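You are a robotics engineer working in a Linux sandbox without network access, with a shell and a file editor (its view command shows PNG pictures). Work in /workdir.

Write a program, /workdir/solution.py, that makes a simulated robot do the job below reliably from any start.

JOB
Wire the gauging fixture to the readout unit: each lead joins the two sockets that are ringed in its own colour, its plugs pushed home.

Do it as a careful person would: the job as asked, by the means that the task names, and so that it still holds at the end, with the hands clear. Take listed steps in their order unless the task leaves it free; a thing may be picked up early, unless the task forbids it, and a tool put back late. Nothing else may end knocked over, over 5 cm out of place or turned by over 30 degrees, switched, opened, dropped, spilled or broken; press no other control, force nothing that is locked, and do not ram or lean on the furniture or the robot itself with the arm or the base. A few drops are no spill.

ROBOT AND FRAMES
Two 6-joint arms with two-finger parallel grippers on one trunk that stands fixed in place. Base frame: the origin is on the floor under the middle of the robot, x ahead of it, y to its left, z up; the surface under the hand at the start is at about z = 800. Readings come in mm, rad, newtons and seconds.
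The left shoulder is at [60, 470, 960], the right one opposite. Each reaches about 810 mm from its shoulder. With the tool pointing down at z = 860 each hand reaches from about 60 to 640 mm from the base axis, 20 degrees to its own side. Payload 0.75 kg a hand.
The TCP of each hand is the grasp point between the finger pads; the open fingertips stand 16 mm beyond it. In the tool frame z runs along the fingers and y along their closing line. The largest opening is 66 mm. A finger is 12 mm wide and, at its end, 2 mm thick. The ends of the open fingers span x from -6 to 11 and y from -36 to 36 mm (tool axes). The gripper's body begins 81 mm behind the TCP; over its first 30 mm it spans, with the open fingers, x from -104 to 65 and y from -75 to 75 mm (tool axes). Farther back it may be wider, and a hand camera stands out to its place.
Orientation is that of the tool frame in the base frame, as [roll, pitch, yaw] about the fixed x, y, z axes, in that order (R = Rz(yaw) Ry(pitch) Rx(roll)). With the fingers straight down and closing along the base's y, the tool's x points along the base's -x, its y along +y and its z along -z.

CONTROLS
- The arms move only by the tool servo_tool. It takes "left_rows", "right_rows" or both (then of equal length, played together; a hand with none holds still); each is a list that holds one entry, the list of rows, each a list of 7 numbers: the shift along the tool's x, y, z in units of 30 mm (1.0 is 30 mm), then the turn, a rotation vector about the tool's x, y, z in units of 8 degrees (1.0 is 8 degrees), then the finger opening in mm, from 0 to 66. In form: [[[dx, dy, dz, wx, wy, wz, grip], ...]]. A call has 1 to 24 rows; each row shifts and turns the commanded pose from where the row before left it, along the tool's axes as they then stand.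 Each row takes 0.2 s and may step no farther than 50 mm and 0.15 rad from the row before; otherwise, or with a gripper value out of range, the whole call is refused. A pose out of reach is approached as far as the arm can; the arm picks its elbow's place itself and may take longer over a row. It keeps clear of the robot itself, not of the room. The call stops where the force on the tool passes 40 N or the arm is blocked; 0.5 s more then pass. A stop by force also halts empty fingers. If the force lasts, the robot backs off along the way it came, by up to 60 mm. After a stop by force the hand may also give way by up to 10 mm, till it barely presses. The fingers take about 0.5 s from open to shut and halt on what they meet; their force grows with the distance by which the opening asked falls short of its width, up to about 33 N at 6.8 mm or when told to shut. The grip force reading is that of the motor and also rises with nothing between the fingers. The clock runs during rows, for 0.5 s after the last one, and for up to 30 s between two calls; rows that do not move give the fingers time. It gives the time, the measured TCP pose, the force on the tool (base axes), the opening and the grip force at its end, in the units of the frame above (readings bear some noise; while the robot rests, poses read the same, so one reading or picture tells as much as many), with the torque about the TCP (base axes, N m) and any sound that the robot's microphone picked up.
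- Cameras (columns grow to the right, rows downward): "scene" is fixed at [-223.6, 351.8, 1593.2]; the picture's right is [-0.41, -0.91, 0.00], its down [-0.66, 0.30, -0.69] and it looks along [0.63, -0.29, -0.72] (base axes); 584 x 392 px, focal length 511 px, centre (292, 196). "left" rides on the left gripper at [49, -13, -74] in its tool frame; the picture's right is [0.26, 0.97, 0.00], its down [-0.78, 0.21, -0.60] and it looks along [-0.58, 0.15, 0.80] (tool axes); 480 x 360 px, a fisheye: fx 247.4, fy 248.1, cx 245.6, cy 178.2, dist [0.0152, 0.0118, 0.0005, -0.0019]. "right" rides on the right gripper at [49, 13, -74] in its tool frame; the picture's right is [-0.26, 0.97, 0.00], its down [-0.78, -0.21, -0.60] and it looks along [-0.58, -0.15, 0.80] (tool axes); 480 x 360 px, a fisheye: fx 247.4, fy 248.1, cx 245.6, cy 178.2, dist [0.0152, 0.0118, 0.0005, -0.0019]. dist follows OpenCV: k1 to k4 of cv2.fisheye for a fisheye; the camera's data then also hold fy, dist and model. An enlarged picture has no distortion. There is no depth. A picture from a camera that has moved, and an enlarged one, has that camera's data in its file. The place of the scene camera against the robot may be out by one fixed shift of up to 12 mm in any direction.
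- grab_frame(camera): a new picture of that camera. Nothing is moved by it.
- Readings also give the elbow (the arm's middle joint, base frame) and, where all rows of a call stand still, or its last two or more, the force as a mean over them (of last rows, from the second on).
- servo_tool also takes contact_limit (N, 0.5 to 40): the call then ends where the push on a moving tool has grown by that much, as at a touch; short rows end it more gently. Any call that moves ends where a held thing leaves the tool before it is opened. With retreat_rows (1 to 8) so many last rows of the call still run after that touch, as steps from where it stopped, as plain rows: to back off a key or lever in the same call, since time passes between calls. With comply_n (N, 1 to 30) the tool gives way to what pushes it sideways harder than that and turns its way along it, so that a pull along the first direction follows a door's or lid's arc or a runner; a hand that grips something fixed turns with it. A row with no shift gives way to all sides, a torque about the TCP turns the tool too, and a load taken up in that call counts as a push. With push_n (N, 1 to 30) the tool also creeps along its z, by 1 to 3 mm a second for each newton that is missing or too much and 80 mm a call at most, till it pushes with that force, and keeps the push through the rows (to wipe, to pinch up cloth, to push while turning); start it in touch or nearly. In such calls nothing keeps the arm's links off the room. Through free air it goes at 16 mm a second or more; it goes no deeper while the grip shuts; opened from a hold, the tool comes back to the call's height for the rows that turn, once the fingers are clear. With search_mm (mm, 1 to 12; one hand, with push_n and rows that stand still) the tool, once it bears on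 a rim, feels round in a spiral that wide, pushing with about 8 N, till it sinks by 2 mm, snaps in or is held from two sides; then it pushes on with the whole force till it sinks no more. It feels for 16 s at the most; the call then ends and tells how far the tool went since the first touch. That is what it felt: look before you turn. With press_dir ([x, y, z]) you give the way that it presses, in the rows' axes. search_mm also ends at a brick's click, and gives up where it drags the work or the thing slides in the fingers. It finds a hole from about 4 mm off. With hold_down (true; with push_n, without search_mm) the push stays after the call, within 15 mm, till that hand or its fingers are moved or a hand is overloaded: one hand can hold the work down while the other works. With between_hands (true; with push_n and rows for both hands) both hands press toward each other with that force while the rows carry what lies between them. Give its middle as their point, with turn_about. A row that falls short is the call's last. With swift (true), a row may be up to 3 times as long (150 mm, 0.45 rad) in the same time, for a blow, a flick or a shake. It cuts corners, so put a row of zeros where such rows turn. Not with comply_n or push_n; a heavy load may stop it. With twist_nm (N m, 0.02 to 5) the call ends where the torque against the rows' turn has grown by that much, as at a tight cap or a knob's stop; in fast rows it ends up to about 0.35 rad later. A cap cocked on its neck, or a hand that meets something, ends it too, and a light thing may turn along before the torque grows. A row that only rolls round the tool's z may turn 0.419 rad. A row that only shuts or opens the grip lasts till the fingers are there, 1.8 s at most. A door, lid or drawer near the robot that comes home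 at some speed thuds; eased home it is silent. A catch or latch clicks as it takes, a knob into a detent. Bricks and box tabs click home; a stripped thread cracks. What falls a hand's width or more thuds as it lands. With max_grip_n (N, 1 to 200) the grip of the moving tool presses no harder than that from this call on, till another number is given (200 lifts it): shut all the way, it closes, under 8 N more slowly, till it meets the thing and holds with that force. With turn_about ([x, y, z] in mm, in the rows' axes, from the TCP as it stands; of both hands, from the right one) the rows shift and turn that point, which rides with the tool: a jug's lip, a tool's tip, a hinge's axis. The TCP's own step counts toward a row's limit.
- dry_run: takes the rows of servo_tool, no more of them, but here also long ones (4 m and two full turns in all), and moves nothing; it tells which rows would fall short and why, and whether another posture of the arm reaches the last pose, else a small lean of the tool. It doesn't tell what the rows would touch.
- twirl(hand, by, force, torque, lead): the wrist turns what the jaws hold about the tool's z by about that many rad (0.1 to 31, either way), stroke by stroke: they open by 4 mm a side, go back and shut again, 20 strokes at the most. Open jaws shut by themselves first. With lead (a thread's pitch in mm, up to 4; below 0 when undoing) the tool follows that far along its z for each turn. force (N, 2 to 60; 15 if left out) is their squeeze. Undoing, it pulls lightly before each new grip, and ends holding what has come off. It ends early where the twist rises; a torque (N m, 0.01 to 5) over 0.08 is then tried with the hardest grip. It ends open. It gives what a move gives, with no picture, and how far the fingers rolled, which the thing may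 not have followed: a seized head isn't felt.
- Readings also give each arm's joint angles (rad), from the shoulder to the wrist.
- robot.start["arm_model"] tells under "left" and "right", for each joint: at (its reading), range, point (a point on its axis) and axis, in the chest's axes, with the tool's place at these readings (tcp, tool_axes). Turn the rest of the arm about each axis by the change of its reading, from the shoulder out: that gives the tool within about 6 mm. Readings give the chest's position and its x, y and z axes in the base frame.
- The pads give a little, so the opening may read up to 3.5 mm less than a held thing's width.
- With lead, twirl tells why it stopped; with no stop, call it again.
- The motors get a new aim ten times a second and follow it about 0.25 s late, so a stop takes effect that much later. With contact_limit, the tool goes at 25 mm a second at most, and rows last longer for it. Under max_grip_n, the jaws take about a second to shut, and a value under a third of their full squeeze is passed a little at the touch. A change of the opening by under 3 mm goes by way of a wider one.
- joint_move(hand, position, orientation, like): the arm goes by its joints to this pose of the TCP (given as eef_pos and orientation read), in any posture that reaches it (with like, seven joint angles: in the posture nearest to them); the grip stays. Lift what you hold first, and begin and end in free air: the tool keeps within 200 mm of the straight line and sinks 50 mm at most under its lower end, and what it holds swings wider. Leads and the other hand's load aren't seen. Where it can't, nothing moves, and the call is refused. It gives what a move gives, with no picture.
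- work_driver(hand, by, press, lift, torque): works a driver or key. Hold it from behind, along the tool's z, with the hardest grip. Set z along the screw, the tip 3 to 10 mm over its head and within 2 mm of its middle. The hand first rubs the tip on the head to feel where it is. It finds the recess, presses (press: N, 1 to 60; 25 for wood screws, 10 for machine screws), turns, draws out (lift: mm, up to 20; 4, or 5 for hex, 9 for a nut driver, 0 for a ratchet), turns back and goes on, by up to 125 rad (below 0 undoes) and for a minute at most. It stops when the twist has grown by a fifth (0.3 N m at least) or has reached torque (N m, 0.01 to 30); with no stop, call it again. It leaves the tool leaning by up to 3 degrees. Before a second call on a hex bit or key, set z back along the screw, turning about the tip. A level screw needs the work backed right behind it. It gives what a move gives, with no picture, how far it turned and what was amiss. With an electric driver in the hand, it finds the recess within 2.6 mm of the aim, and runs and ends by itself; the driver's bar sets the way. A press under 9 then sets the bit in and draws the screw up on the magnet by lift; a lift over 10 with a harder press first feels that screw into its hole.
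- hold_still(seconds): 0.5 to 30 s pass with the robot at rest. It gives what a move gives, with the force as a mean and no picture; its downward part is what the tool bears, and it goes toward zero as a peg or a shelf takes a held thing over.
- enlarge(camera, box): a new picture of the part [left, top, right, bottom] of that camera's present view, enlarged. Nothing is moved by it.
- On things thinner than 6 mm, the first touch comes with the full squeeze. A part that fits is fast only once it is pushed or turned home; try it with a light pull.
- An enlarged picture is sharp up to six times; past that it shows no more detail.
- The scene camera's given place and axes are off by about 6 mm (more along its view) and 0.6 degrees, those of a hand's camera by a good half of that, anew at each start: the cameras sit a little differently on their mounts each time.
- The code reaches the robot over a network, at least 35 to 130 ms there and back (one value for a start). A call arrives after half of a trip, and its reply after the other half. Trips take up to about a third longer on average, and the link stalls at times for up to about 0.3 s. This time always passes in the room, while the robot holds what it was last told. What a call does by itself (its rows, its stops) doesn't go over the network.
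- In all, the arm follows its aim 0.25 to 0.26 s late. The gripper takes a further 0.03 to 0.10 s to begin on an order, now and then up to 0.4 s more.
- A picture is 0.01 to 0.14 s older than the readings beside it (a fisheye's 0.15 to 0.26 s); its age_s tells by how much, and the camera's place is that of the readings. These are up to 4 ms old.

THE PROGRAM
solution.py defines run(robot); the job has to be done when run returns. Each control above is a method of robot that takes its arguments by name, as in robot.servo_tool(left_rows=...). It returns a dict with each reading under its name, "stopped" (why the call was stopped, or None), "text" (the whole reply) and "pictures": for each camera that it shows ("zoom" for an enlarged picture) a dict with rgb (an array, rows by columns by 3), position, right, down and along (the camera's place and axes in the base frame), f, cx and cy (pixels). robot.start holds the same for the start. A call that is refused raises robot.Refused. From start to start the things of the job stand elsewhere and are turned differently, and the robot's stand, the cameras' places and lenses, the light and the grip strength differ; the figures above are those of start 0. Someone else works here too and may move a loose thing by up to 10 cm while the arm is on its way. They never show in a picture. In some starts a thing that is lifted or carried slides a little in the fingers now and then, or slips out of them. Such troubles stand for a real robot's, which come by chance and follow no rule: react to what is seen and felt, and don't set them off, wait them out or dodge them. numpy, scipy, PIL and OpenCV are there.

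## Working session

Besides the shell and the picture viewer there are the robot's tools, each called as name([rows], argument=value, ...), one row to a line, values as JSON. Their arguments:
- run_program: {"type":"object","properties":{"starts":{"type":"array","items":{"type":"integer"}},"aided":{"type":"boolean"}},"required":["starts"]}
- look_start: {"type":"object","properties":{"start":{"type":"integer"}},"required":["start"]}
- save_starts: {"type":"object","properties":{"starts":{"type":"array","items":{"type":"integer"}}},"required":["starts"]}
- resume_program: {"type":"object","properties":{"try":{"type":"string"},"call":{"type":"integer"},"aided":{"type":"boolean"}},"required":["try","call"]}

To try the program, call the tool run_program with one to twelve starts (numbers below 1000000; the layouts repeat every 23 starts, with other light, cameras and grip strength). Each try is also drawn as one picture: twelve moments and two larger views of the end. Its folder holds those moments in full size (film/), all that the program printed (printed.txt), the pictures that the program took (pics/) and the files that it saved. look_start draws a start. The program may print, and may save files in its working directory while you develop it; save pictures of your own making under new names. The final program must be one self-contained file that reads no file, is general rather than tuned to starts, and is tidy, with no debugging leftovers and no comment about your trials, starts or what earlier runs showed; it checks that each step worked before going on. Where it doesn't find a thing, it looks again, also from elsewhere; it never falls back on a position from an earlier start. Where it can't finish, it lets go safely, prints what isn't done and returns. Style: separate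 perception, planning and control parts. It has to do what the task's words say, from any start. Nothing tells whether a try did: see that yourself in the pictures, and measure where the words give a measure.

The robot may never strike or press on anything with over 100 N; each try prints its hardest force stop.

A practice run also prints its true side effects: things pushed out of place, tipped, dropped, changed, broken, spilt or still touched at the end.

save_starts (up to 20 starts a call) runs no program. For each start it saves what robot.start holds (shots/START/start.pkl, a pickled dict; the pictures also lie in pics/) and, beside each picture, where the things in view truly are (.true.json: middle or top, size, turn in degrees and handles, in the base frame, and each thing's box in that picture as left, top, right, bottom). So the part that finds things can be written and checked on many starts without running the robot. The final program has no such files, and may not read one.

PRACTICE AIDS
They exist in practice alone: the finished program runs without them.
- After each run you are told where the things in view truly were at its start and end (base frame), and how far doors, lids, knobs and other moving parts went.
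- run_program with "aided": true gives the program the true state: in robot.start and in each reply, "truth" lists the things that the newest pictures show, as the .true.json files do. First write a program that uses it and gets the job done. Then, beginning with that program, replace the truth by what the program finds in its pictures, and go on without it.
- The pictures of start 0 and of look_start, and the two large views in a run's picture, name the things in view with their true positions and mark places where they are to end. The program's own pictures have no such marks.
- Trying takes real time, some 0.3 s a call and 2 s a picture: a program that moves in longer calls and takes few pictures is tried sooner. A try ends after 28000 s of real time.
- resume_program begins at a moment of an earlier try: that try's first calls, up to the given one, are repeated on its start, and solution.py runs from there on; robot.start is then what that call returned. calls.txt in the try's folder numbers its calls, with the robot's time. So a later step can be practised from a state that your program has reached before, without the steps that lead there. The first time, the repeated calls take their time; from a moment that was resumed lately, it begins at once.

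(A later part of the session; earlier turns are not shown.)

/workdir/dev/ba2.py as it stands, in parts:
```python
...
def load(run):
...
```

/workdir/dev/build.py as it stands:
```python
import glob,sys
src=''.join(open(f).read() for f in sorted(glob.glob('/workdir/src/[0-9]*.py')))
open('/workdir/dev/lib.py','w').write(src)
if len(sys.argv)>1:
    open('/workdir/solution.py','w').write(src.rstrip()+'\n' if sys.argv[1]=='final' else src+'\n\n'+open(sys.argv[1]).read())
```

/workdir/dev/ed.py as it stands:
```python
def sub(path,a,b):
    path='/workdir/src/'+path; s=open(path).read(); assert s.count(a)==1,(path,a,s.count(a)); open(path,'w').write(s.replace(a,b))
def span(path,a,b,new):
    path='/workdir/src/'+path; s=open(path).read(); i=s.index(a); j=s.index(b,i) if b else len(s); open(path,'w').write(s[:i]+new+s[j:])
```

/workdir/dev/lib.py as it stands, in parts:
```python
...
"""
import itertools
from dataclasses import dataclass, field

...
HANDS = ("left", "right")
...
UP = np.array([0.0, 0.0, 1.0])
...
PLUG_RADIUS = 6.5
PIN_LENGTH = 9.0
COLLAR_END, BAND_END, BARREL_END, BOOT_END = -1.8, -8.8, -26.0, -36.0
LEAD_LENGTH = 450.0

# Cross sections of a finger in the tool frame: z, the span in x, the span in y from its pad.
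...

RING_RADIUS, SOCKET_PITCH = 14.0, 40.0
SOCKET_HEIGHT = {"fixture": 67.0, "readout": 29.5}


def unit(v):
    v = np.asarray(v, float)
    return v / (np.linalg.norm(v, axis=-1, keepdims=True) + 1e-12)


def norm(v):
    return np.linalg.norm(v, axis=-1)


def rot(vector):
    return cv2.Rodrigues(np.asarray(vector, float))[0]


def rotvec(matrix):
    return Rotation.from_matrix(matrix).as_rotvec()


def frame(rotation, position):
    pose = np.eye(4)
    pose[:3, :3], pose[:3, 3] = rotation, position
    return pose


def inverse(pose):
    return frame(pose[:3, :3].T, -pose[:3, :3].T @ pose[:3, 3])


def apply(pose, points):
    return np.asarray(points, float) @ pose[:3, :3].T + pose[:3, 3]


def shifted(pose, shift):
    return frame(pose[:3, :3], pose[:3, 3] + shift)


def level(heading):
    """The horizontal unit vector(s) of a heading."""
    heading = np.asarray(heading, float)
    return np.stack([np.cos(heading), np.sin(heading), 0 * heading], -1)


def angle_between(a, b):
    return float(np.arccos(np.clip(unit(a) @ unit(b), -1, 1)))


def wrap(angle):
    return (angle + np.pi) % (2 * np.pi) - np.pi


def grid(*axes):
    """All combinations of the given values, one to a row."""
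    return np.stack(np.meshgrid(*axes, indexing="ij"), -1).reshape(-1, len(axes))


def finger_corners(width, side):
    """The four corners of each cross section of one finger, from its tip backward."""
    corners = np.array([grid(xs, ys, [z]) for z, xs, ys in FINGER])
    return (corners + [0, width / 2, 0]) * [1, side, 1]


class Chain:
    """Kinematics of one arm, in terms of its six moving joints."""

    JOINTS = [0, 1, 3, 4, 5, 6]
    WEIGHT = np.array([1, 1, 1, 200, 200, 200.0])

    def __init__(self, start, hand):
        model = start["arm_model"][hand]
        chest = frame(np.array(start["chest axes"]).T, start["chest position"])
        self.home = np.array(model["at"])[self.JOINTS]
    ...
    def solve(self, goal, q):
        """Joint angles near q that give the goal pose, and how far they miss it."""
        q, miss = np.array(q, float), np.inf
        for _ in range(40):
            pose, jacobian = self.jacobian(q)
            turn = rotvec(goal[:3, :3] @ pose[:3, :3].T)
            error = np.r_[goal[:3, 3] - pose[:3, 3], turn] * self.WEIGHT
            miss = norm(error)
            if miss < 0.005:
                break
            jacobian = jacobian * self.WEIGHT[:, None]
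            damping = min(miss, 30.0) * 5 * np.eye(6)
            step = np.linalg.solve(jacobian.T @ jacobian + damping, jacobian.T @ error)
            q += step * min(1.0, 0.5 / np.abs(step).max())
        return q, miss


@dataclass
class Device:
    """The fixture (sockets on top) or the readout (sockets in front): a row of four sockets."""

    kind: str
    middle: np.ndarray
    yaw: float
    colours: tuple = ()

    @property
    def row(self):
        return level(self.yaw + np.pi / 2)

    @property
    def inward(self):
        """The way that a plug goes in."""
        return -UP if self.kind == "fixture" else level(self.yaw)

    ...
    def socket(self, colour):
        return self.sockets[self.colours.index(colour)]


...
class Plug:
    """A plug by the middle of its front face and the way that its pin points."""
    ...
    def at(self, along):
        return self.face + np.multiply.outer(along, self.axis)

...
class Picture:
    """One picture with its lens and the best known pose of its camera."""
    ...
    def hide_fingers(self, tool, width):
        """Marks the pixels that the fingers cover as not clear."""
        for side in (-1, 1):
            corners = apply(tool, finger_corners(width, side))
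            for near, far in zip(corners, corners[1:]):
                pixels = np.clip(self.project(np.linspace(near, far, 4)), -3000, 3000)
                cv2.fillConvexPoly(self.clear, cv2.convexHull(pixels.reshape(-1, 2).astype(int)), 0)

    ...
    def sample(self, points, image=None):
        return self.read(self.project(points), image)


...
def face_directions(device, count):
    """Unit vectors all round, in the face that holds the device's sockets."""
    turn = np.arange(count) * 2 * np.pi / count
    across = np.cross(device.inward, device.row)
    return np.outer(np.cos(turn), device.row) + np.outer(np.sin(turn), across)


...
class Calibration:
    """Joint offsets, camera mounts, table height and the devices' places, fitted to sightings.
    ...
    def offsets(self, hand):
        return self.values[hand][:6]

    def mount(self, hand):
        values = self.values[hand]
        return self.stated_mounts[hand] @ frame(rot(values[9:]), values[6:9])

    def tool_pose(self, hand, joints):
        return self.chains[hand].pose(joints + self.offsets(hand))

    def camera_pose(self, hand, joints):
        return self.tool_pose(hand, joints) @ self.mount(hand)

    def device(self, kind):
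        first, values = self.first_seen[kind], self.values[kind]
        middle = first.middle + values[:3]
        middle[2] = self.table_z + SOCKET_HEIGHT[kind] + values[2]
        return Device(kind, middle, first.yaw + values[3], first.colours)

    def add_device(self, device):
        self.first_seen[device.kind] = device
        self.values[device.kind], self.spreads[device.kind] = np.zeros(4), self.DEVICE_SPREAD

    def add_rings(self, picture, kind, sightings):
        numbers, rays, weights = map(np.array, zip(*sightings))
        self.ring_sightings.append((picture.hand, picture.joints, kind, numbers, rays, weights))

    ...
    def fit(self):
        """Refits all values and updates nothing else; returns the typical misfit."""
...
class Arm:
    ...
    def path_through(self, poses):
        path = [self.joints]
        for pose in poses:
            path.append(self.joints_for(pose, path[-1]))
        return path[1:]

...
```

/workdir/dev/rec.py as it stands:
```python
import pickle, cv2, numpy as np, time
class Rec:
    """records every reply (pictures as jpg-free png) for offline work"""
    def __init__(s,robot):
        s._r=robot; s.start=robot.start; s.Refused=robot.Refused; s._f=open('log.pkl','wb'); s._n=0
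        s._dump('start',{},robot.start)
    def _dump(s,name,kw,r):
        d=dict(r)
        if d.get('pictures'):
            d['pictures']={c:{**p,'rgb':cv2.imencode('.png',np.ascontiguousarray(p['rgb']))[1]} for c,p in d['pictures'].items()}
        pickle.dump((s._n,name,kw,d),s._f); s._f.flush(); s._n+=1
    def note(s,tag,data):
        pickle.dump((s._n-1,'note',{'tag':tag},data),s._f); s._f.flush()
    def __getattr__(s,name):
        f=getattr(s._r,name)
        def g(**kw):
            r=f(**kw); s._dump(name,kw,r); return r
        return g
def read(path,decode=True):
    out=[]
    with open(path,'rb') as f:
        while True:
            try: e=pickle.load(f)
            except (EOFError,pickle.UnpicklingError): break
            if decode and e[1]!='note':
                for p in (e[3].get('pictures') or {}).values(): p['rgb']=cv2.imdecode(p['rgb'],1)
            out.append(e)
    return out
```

View /workdir/view/a.png

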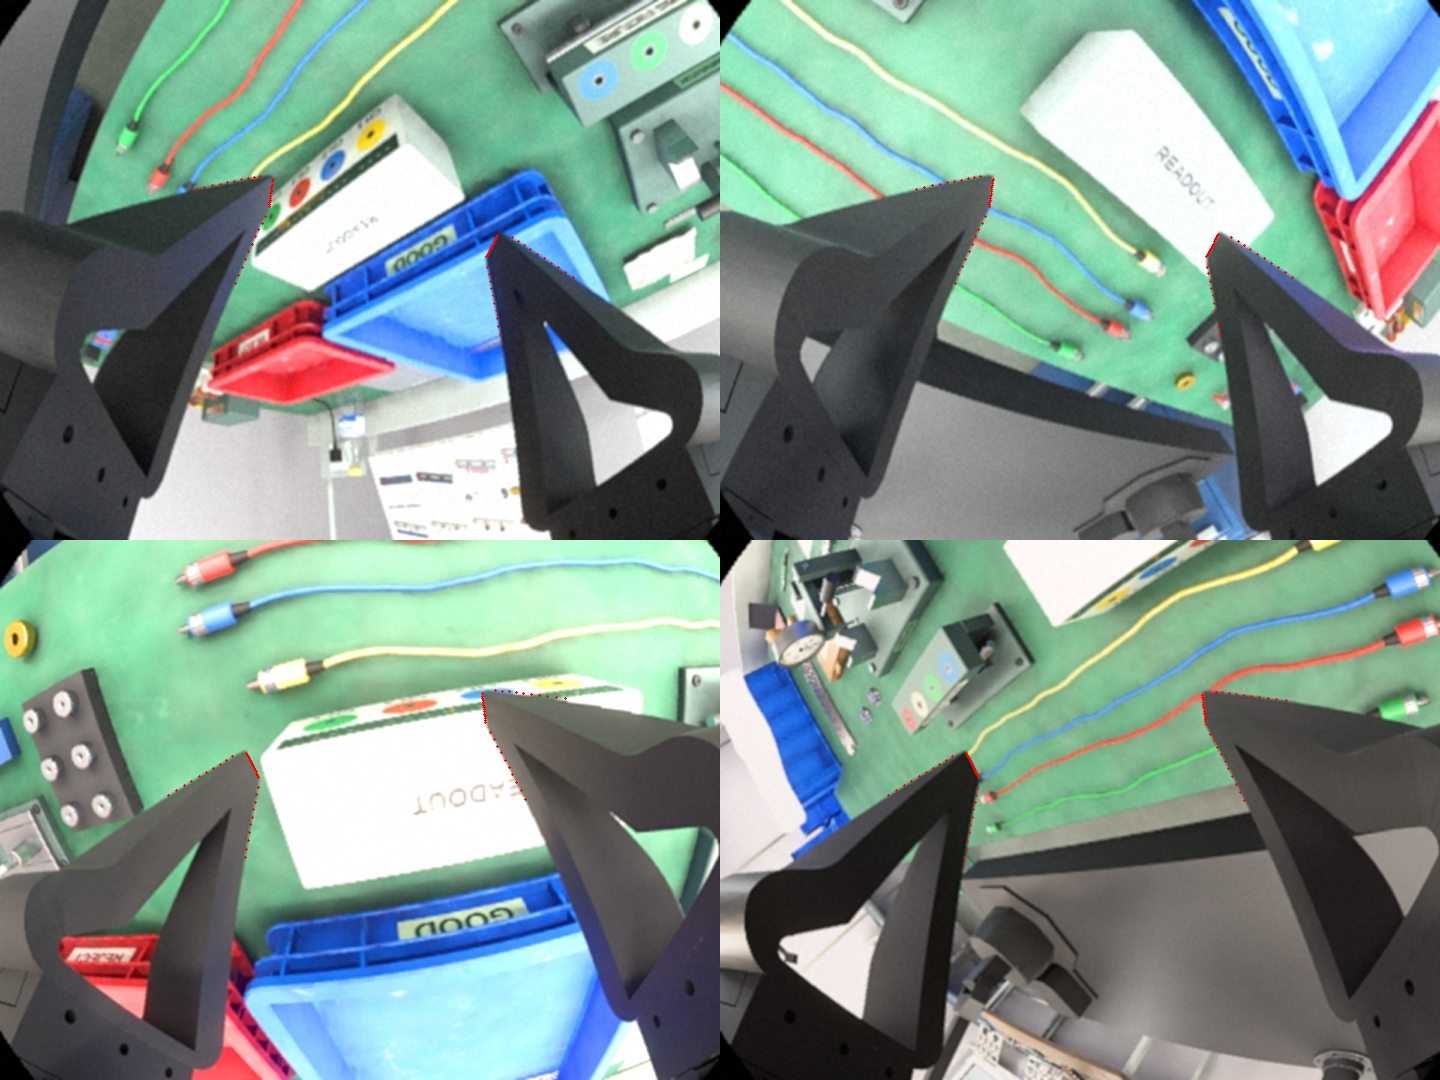

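```bash
cd /workdir; cat > src/40_planning.py <<'E'
# ======================================================================================
# Planning
# ======================================================================================

def between(start, goal, step, turn_step):
    """Evenly spaced poses on the straight way to a goal, which is the last of them."""
    shift, turn = goal[:3, 3] - start[:3, 3], rotvec(goal[:3, :3] @ start[:3, :3].T)
    count = max(1, int(np.ceil(max(norm(shift) / step, norm(turn) / turn_step))))
    return [frame(rot(turn * share) @ start[:3, :3], start[:3, 3] + shift * share)
            for share in np.arange(1, count + 1) / count]


def subdivide(chain, start, goal, step, turn_step):
    """Joint angles on the way to a goal, such that the tool's steps stay within the limits."""
    count = 1
    while True:
        path = np.linspace(start, goal, count + 1)
        poses = [chain.pose(q) for q in path]
        steps = [inverse(a) @ b for a, b in zip(poses, poses[1:])]
        excess = max(max(norm(s[:3, 3]) / step, norm(rotvec(s[:3, :3])) / turn_step) for s in steps)
        if excess <= 1:
            return path[1:]
        count = int(np.ceil(count * excess))


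def hand_axes(axis, up, lean):
    """The tool's axes for holding a plug from the side `up`, leaning back over its cable."""
    up = unit(up - (up @ axis) * axis)
    x, z = axis * np.cos(lean) + up * np.sin(lean), axis * np.sin(lean) - up * np.cos(lean)
    return np.array([x, np.cross(z, x), z]).T


def grasp_pose(plug, lean, roll, opening, table_z):
    """The tool's pose with the fingertips beside the plug's barrel, just over the table."""
    axis = unit(plug.axis * [1, 1, 0])
    axes = hand_axes(axis, rot(axis * roll) @ UP, lean)
    tips = np.concatenate([finger_corners(opening, side)[0] for side in (-1, 1)]) @ axes.T
    up = rot(axis * roll) @ UP
    position = plug.at(GRIP_AT) - tips.mean(0) - 3.0 * up
    return frame(axes, position + up * max(table_z + 1.0 - (position + tips)[:, 2].min(), 0) / up[2])


def plugging_pose(held, inward, socket, up, gap):
    """The tool's pose that has the held plug's face `gap` before the socket, the hand toward `up`."""
    axes = hand_axes(inward, up, 0) @ hand_axes(held.axis, -UP, 0).T
    return frame(axes, socket - gap * inward - axes @ held.face)


def viewing_pose(target, heading, elevation, distance, roll):
    """The tool's pose that has the camera look at a target from that side, past the fingertips."""
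    back = level(heading) * np.cos(elevation) + UP * np.sin(elevation)
    top = rot(back * roll) @ np.cross(back, level(heading + np.pi / 2))
    axes = hand_axes(top, back, VIEW_ANGLE)
    return frame(axes, target + distance * back - axes @ CAMERA_PLACE)


class Planner:
    """Chooses postures and routes that are in easy reach and keep the hand clear of things."""

    LOW = np.array([-1.5, -1.2, 0.5, -2.8, 0.3, -2.85])
    HIGH = np.array([1.9, 1.1, 2.8, 2.8, 1.95, 2.85])

    def __init__(self, calibration):
        self.calibration = calibration
        self.plugged = set()

    def boxes(self):
        """The obstacles: for each the transform into its frame and its two corners."""
        for kind in self.calibration.first_seen:
            device = self.calibration.device(kind)
            local = inverse(frame(rot(UP * device.yaw), device.middle))
            for low, high in DEVICE_BOXES[kind]:
                yield local, np.array(low), np.array(high)
            for colour in device.colours:
                if (kind, colour) in self.plugged:
                    ends = apply(local, [device.socket(colour), device.socket(colour) - 55 * device.inward])
                    yield local, ends.min(0) - PLUG_RADIUS, ends.max(0) + PLUG_RADIUS

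    def clearance(self, poses, opening):
        """The least distance between the hand and the obstacles."""
        points = np.concatenate([apply(pose, hand_points(opening)) for pose in poses])
        least = np.inf
        for local, low, high in self.boxes():
            outside = np.abs(apply(local, points) - (low + high) / 2) - (high - low) / 2
            least = min(least, (norm(np.maximum(outside, 0)) + np.minimum(outside.max(1), 0)).min())
        return least

    def height(self, poses, opening):
        """The least height of the hand over the table."""
        return min(apply(pose, hand_points(opening))[:, 2].min() for pose in poses) - self.calibration.table_z

    def posture(self, hand, pose):
        """The joint angles for a pose, or None where they leave the comfortable range."""
        joints = self.calibration.chains[hand].posture(pose)
        if joints is None:
            return None
        joints = joints - self.calibration.offsets(hand)
        return joints if np.all((joints > self.LOW) & (joints < self.HIGH)) else None

    def route(self, hand, start, goal, opening, margin):
        """Joint angles that lead up as far as needed, across and down to the goal's angles."""
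        calibration = self.calibration
        ends = [calibration.tool_pose(hand, q) for q in (start, goal)]
        for height in min(end[2, 3] for end in ends) + np.arange(0, 260, 20):
            tops = [shifted(end, UP * max(height - end[2, 3], 0)) for end in ends]
            rise, fall = (calibration.path_through(hand, q, between(end, top, 30, 1))
                          for q, end, top in zip((start, goal), ends, tops))
            count = int(max(norm(tops[1] - tops[0])[:3].max() / 30, np.abs(fall[-1] - rise[-1]).max() / 0.12)) + 1
            across = np.linspace(rise[-1], fall[-1], count + 1)
            poses = [calibration.tool_pose(hand, q) for q in across]
            if min(self.clearance(poses, opening), self.height(poses, opening)) >= margin:
                break
        return [q for q in [*rise[:-1], *across, *fall[-2::-1], goal]]

    def calibration_views(self, hand, start, device, count):
        """Postures that show the device's rings with the wrist turned in many ways."""
        elevations = (35, 50) if device.kind == "readout" else (50, 70, 85)
        headings = np.arange(140, 221, 20) if device.kind == "readout" else np.arange(0, 360, 30)
        views = []
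        for heading, elevation, roll in np.radians(grid(headings, elevations, np.arange(0, 360, 30))):
            pose = viewing_pose(device.middle, heading + device.yaw, elevation, 210, roll)
            if abs(pose[:3, 1] @ device.row) > 0.6 and self.height([pose], 66) > 60:
                joints = self.posture(hand, pose)
                if joints is not None and self.clearance([pose], 66) > 45:
                    views.append(joints)
        chosen = [start]
        while views and len(chosen) <= count:
            spread = norm((np.array(views)[:, None] - chosen) * [2, 2, 2, 1, 2, 0.7]).min(1)
            chosen.append(views.pop(spread.argmax()))
        tour = [chosen.pop(0)]
        while chosen:
            tour.append(chosen.pop(np.abs(np.array(chosen) - tour[-1]).max(1).argmin()))
        return tour[1:]


E
python - <<'E'
import sys; sys.path.insert(0,'/workdir/dev')
from ed import *
sub('10_geometry.py','''RING_RADIUS, SOCKET_PITCH = 14.0, 40.0
SOCKET_HEIGHT = {"fixture": 67.0, "readout": 29.5}
''','''# The rest of the hand as boxes in the tool frame: rail, camera, its bracket, motor and wrist.
HAND_BOXES = (((-18, -76, -105), (30, 76, -78)), ((45, -32, -100), (68, 32, -72)),
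              ((-112, -22, -140), (-62, 22, -100)), ((-40, -40, -240), (40, 40, -105)))
CAMERA_PLACE, VIEW_ANGLE = np.array([49.0, 0.0, -74.0]), np.radians(13)

RING_RADIUS, SOCKET_PITCH = 14.0, 40.0
SOCKET_HEIGHT = {"fixture": 67.0, "readout": 29.5}

# Each device as boxes about the middle of its sockets; the last stands for whatever is behind it.
DEVICE_BOXES = {
    "fixture": (((-16, -82, -67), (31, 82, 0)), ((-33, -92, -67), (48, 92, -59)),
                ((110, -130, -67), (400, 300, 90))),
    "readout": (((0, -88, -30), (70, 88, 37.5)), ((110, -400, -30), (400, 140, 50)))}
''')
sub('10_geometry.py','''COLLAR_END, BAND_END, BARREL_END, BOOT_END = -1.8, -8.8, -26.0, -36.0
''','''COLLAR_END, BAND_END, BARREL_END, BOOT_END = -1.8, -8.8, -26.0, -36.0
GRIP_AT = -16.0
''')
sub('10_geometry.py','import itertools\n','import functools\nimport itertools\n')
sub('10_geometry.py','''class Chain:
''','''@functools.lru_cache
def hand_points(opening):
    """Points all over the hand, in the tool frame."""
    fingers = [finger_corners(opening, side) for side in (-1, 1)]
    parts = [np.linspace(corners[:-1], corners[1:], 4).reshape(-1, 3) for corners in fingers]
    for low, high in HAND_BOXES:
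        parts.append(grid(*[np.linspace(a, b, int((b - a) / 22) + 2) for a, b in zip(low, high)]))
    return np.concatenate(parts)


class Chain:
''')
sub('10_geometry.py','''        return q, miss


''','''        return q, miss

    def posture(self, goal):
        """The joint angles for a pose with the elbow up and the wrist bent forward, if any."""
        wrist = apply(goal @ inverse(self.tool), self.points[4]) - self.shoulder
        arm = norm(self.points[2] - self.shoulder) + norm(self.points[4] - self.points[2])
        if norm(wrist) > arm:
            return None
        q = np.array([np.arctan2(wrist[1], wrist[0]) * self.axes[0, 2], 0.2, 1.5, 0.0, 1.2, 0.0])
        q, miss = self.solve(goal, q)
        if wrap(q[4]) < 0:
            q = q * [1, 1, 1, 1, -1, 1] + [0, 0, 0, np.pi, 0, np.pi]
        return wrap(q) if miss < 0.1 else None


''')
sub('30_calibration.py','''    def device(self, kind):
''','''    def path_through(self, hand, joints, poses):
        """The joint angles that take the tool through poses, beginning near the given ones."""
        path = [joints + self.offsets(hand)]
        for pose in poses:
            path.append(self.chains[hand].solve(pose, path[-1])[0])
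        return [q - self.offsets(hand) for q in path[1:]]

    def device(self, kind):
''')
E
python dev/build.py; cat > dev/ik.py <<'E'
import sys; sys.path.insert(0,'/workdir/dev')
from lib import *; import pickle,time
np.set_printoptions(precision=2,suppress=True,linewidth=200)
st=pickle.load(open('shots/0/start.pkl','rb')); cal=Calibration(st); pl=Planner(cal); rng=np.random.default_rng(0)
for h in HANDS:
    bad=0;t=time.time()
    for k in range(300):
        q=rng.uniform([-.3,-.4,.55,-2.7,.35,-2.8],[1.4,.9,2.6,2.7,1.9,2.8]); r=pl.posture(h,cal.tool_pose(h,q))
        if r is None or np.abs(r-q).max()>1e-2: bad+=1; print(q,r) if bad<4 else 0
    print(h,bad,(time.time()-t)/300,len(hand_points(24)))
cal.add_device(Device('fixture',np.array([434,252,866.]),0.,('blue','green','yellow','red')))
cal.add_device(Device('readout',np.array([395,-17,829.]),0.,('green','red','blue','yellow')))
for h,k in(('left','fixture'),('right','readout')):
    t=time.time(); V=pl.calibration_views(h,cal.chains[h].home,cal.device(k),8); print(np.array(V),time.time()-t)
E
python dev/ik.py
```

```text
[ 1.37  0.85  0.56 -2.28  1.4  -1.58] None
left 1 0.0016705536842346192 508
right 0 0.0016293541590372722 508
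[[ 0.46  0.65  0.86  0.1   1.92  0.48]
 [ 0.    0.05  2.03  0.83  1.09  0.03]
 [ 0.69 -0.18  2.13 -0.32  0.75  1.36]
 [ 0.23 -0.33  2.52  1.13  0.44  2.51]
 [ 1.11 -0.13  2.43 -1.29  0.84 -1.1 ]
 [ 0.91  0.54  1.2  -0.52  1.74 -2.83]
 [ 0.15  0.26  1.58  0.51  1.41 -2.54]
 [ 0.36 -0.33  2.43  0.59  0.41 -2.64]] 0.3423738479614258
[[ 1.19  0.44  1.42 -0.51  1.07  0.56]
 [ 0.87  0.18  1.89  0.22  0.47  0.99]
 [ 1.21  0.56  1.23 -0.52  1.26  2.18]
 [ 1.31  0.39  1.7  -0.92  0.93  2.31]
 [ 1.37  0.39  1.83 -1.17  0.9  -0.78]
 [ 1.13  0.16  2.23 -1.91  0.37 -0.93]
 [ 1.38  0.56  1.46 -0.91  1.2  -2.15]
 [ 1.39  1.03  0.64 -0.86  1.75 -0.87]] 0.08091282844543457
```

```bash
cd /workdir; cat > dev/cov.py <<'E'
import sys; sys.path.insert(0,'/workdir/dev')
from lib import *; import pickle,time,copy
np.set_printoptions(precision=2,suppress=True,linewidth=200)
st=pickle.load(open('shots/0/start.pkl','rb')); rng=np.random.default_rng(0)
def trial(fx,fy,N,both):
    true=Calibration(st); cal=Calibration(st)
    for c in (true,cal):
        c.add_device(Device('fixture',np.array([fx,fy,867.]),0.,('blue','green','yellow','red')))
        c.add_device(Device('readout',np.array([fx-40,fy-270,829.5]),0.,('green','red','blue','yellow')))
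    for h in HANDS: true.values[h]=rng.normal(size=12)*np.r_[np.radians([.3,.3,.4,2,2,1]),3,3,3,np.radians([.25]*3)]
    pl=Planner(cal)
    class P: pass
    for h,k in(('left','fixture'),('right','readout')):
        V=pl.calibration_views(h,cal.chains[h].home,cal.device(k),N)
        for q in V:
            lens=Picture(st['pictures'][h],true.camera_pose(h,q)); lens.hide_fingers(true.tool_pose(h,q),66)
            for kk in (('fixture','readout') if both else (k,)):
                d=true.device(kk); S=[]
                if norm(d.middle-lens.eye)>330 or unit(d.middle-lens.eye)@d.inward<0.3: continue
                for n,s in enumerate(d.sockets):
                    if lens.sample(s+10*face_directions(d,8),lens.clear).min()>.9:
                        S.append((n,unit(unit(s-lens.eye)@lens.pose[:3,:3]+rng.normal(size=3)*0.0008),1.))
                P.hand,P.joints=h,q+rng.normal(size=6)*1e-4
                if len(S)>=2: cal.add_rings(P,kk,S)
        pts=np.concatenate([finger_corners(66,s)[:2].reshape(-1,3) for s in(-1,1)]*4)
        loc=apply(inverse(true.mount(h)),pts+rng.normal(size=3)*0.3); cal.finger_sightings[h]=(pts,unit(np.cross(loc,rng.normal(size=loc.shape))))
    cal.fit();cal.fit(); out=[]
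    for h,k,y,sg in(('left','fixture',fy+120,1),('right','readout',fy-370,-1)):
        g=grasp_pose(Plug('red',np.array([fx-150,y,806.5]),np.array([0,sg,0.])),.5,0,24,800); q=cal.chains[h].posture(g)
        if q is None: q=cal.chains[h].posture(grasp_pose(Plug('red',np.array([fx-150,y,806.5]),np.array([0,sg,0.])),.2,0,24,800))
        a,b=cal.tool_pose(h,q),true.tool_pose(h,q); out+=[(a[2,3]-cal.table_z)-(b[2,3]-true.table_z),np.degrees(norm(rotvec(a[:3,:3].T@b[:3,:3])))]
        d=cal.device(k); g=plugging_pose(Plug('red',np.array([17,0,20.]),unit([.866,0,.5])),d.inward,d.socket('red'),UP if k=='readout' else level(2.),10); q=cal.chains[h].posture(g)
        a,b=cal.tool_pose(h,q),true.tool_pose(h,q); out+=[norm(apply(inverse(a),d.socket('red'))-apply(inverse(b),true.device(k).socket('red'))),np.degrees(angle_between(d.inward@a[:3,:3],true.device(k).inward@b[:3,:3]))]
    return out+[sum(len(s[3]) for s in cal.ring_sightings)]
for N in (5,7,10):
  for both in (0,1):
    R=np.array([trial(fx,fy,N,both) for fx,fy in[(435,252),(435,150),(485,100),(535,100),(485,200),(535,150),(485,50),(435,200)]*2])
    print(N,both,np.sqrt((R**2).mean(0)))
E
python dev/cov.py
```

```text
5 0 [ 0.28  0.39  0.42  0.3   0.25  0.45  0.41  0.11 38.7 ]
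5 1 [ 0.21  0.34  0.35  0.23  0.21  0.38  0.33  0.09 39.07]
7 0 [ 0.19  0.35  0.34  0.33  0.18  0.35  0.21  0.11 54.27]
7 1 [ 0.24  0.4   0.26  0.31  0.18  0.33  0.29  0.13 54.95]
10 0 [ 0.15  0.32  0.19  0.23  0.19  0.37  0.23  0.1  77.76]
10 1 [ 0.14  0.47  0.25  0.3   0.15  0.3   0.18  0.09 78.07]
```

```bash
cd /workdir; python - <<'E'
import sys; sys.path.insert(0,'dev')
from rec import read; import glob,os
seen=set()
for f in sorted(glob.glob('runs/*/log.pkl')):
    L=read(f)
    for n,name,kw,d in L:
        if name=='enlarge':
            p=list(d['pictures'].values())[0]; b=kw['box']; k=(b[2]-b[0])//15,(b[3]-b[1])//15
            if k not in seen: seen.add(k); print(f,kw,p['rgb'].shape,round(p['f']),p['cx'],p['cy'])
    t=[d['t'] for n,name,kw,d in L if 't' in d]
    print(f,len(L),sum(name in('enlarge','grab_frame') for n,name,kw,d in L),t[-1],round(os.path.getmtime(f)-os.path.getmtime(os.path.dirname(f)+'/solution.py')))
E
ls -la --time-style=full-iso runs/013_start0 | head -20; ls -la --time-style=full-iso runs/013_start0/pics | sed -n '4,6p;$p'
```

```text
runs/005_start0/log.pkl 276 90 241.0 374
runs/005_start23/log.pkl 276 90 232.4 363
runs/006_start0/log.pkl 3 0 4.2 6
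runs/007_start0/log.pkl {'camera': 'scene', 'box': [138, 90, 408, 270]} (392, 584, 3) 1106 333.1 230.6
runs/007_start0/log.pkl {'camera': 'left', 'box': [150, 40, 340, 230]} (480, 480, 3) 533 241.5 354.5
runs/007_start0/log.pkl {'camera': 'left', 'box': [190, 70, 310, 190]} (480, 480, 3) 911 221.5 434.2
runs/007_start0/log.pkl {'camera': 'left', 'box': [170, 50, 330, 210]} (480, 480, 3) 654 225.7 388.6
runs/007_start0/log.pkl 56 27 49.4 103
runs/008_start0/log.pkl {'camera': 'right', 'box': [173, 70, 317, 214]} (480, 480, 3) 752 241.7 363.5
runs/008_start0/log.pkl {'camera': 'left', 'box': [167, 38, 343, 214]} (480, 480, 3) 577 211.7 388.0
runs/008_start0/log.pkl 89 30 98.6 135
runs/009_start0/log.pkl 218 0 260.7 171
runs/010_start0/log.pkl 279 32 379.0 579
runs/011_start0/log.pkl 7 1 9.9 10
runs/012_start0/log.pkl 188 24 391.2 641
runs/013_start0/log.pkl 246 26 379.2 821
total 11852
drwxr-xr-x  4 agent agent     4096 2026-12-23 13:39:34.403389774 +0000 .
drwxr-xr-x 14 agent agent     4096 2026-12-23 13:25:34.243359067 +0000 ..
-rw-r--r--  1 agent agent     5382 1970-01-01 00:00:00.000000000 +0000 calls.txt
drwxr-xr-x  2 agent agent     4096 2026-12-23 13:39:34.379389773 +0000 film
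-rw-r--r--  1 agent agent  1582688 1970-01-01 00:00:00.000000000 +0000 film.png
-rw-r--r--  1 agent agent 10467940 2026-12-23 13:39:15.057470897 +0000 log.pkl
-rw-r--r--  1 agent agent     6079 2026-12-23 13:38:59.263388490 +0000 my.txt
drwxr-xr-x  2 agent agent     4096 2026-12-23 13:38:29.755212347 +0000 pics
-rw-r--r--  1 agent agent        0 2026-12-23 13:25:34.833510326 +0000 printed.txt
-rw-r--r--  1 agent agent    48670 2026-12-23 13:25:34.250954141 +0000 solution.py
-rw-r--r-- 1 agent agent    271 1970-01-01 00:00:00.000000000 +0000 000_left.json
-rw-r--r-- 1 agent agent 275603 1970-01-01 00:00:00.000000000 +0000 000_left.png
-rw-r--r-- 1 agent agent    273 1970-01-01 00:00:00.000000000 +0000 000_right.json
-rw-r--r-- 1 agent agent 359187 1970-01-01 00:00:00.000000000 +0000 272_zoom.png
```

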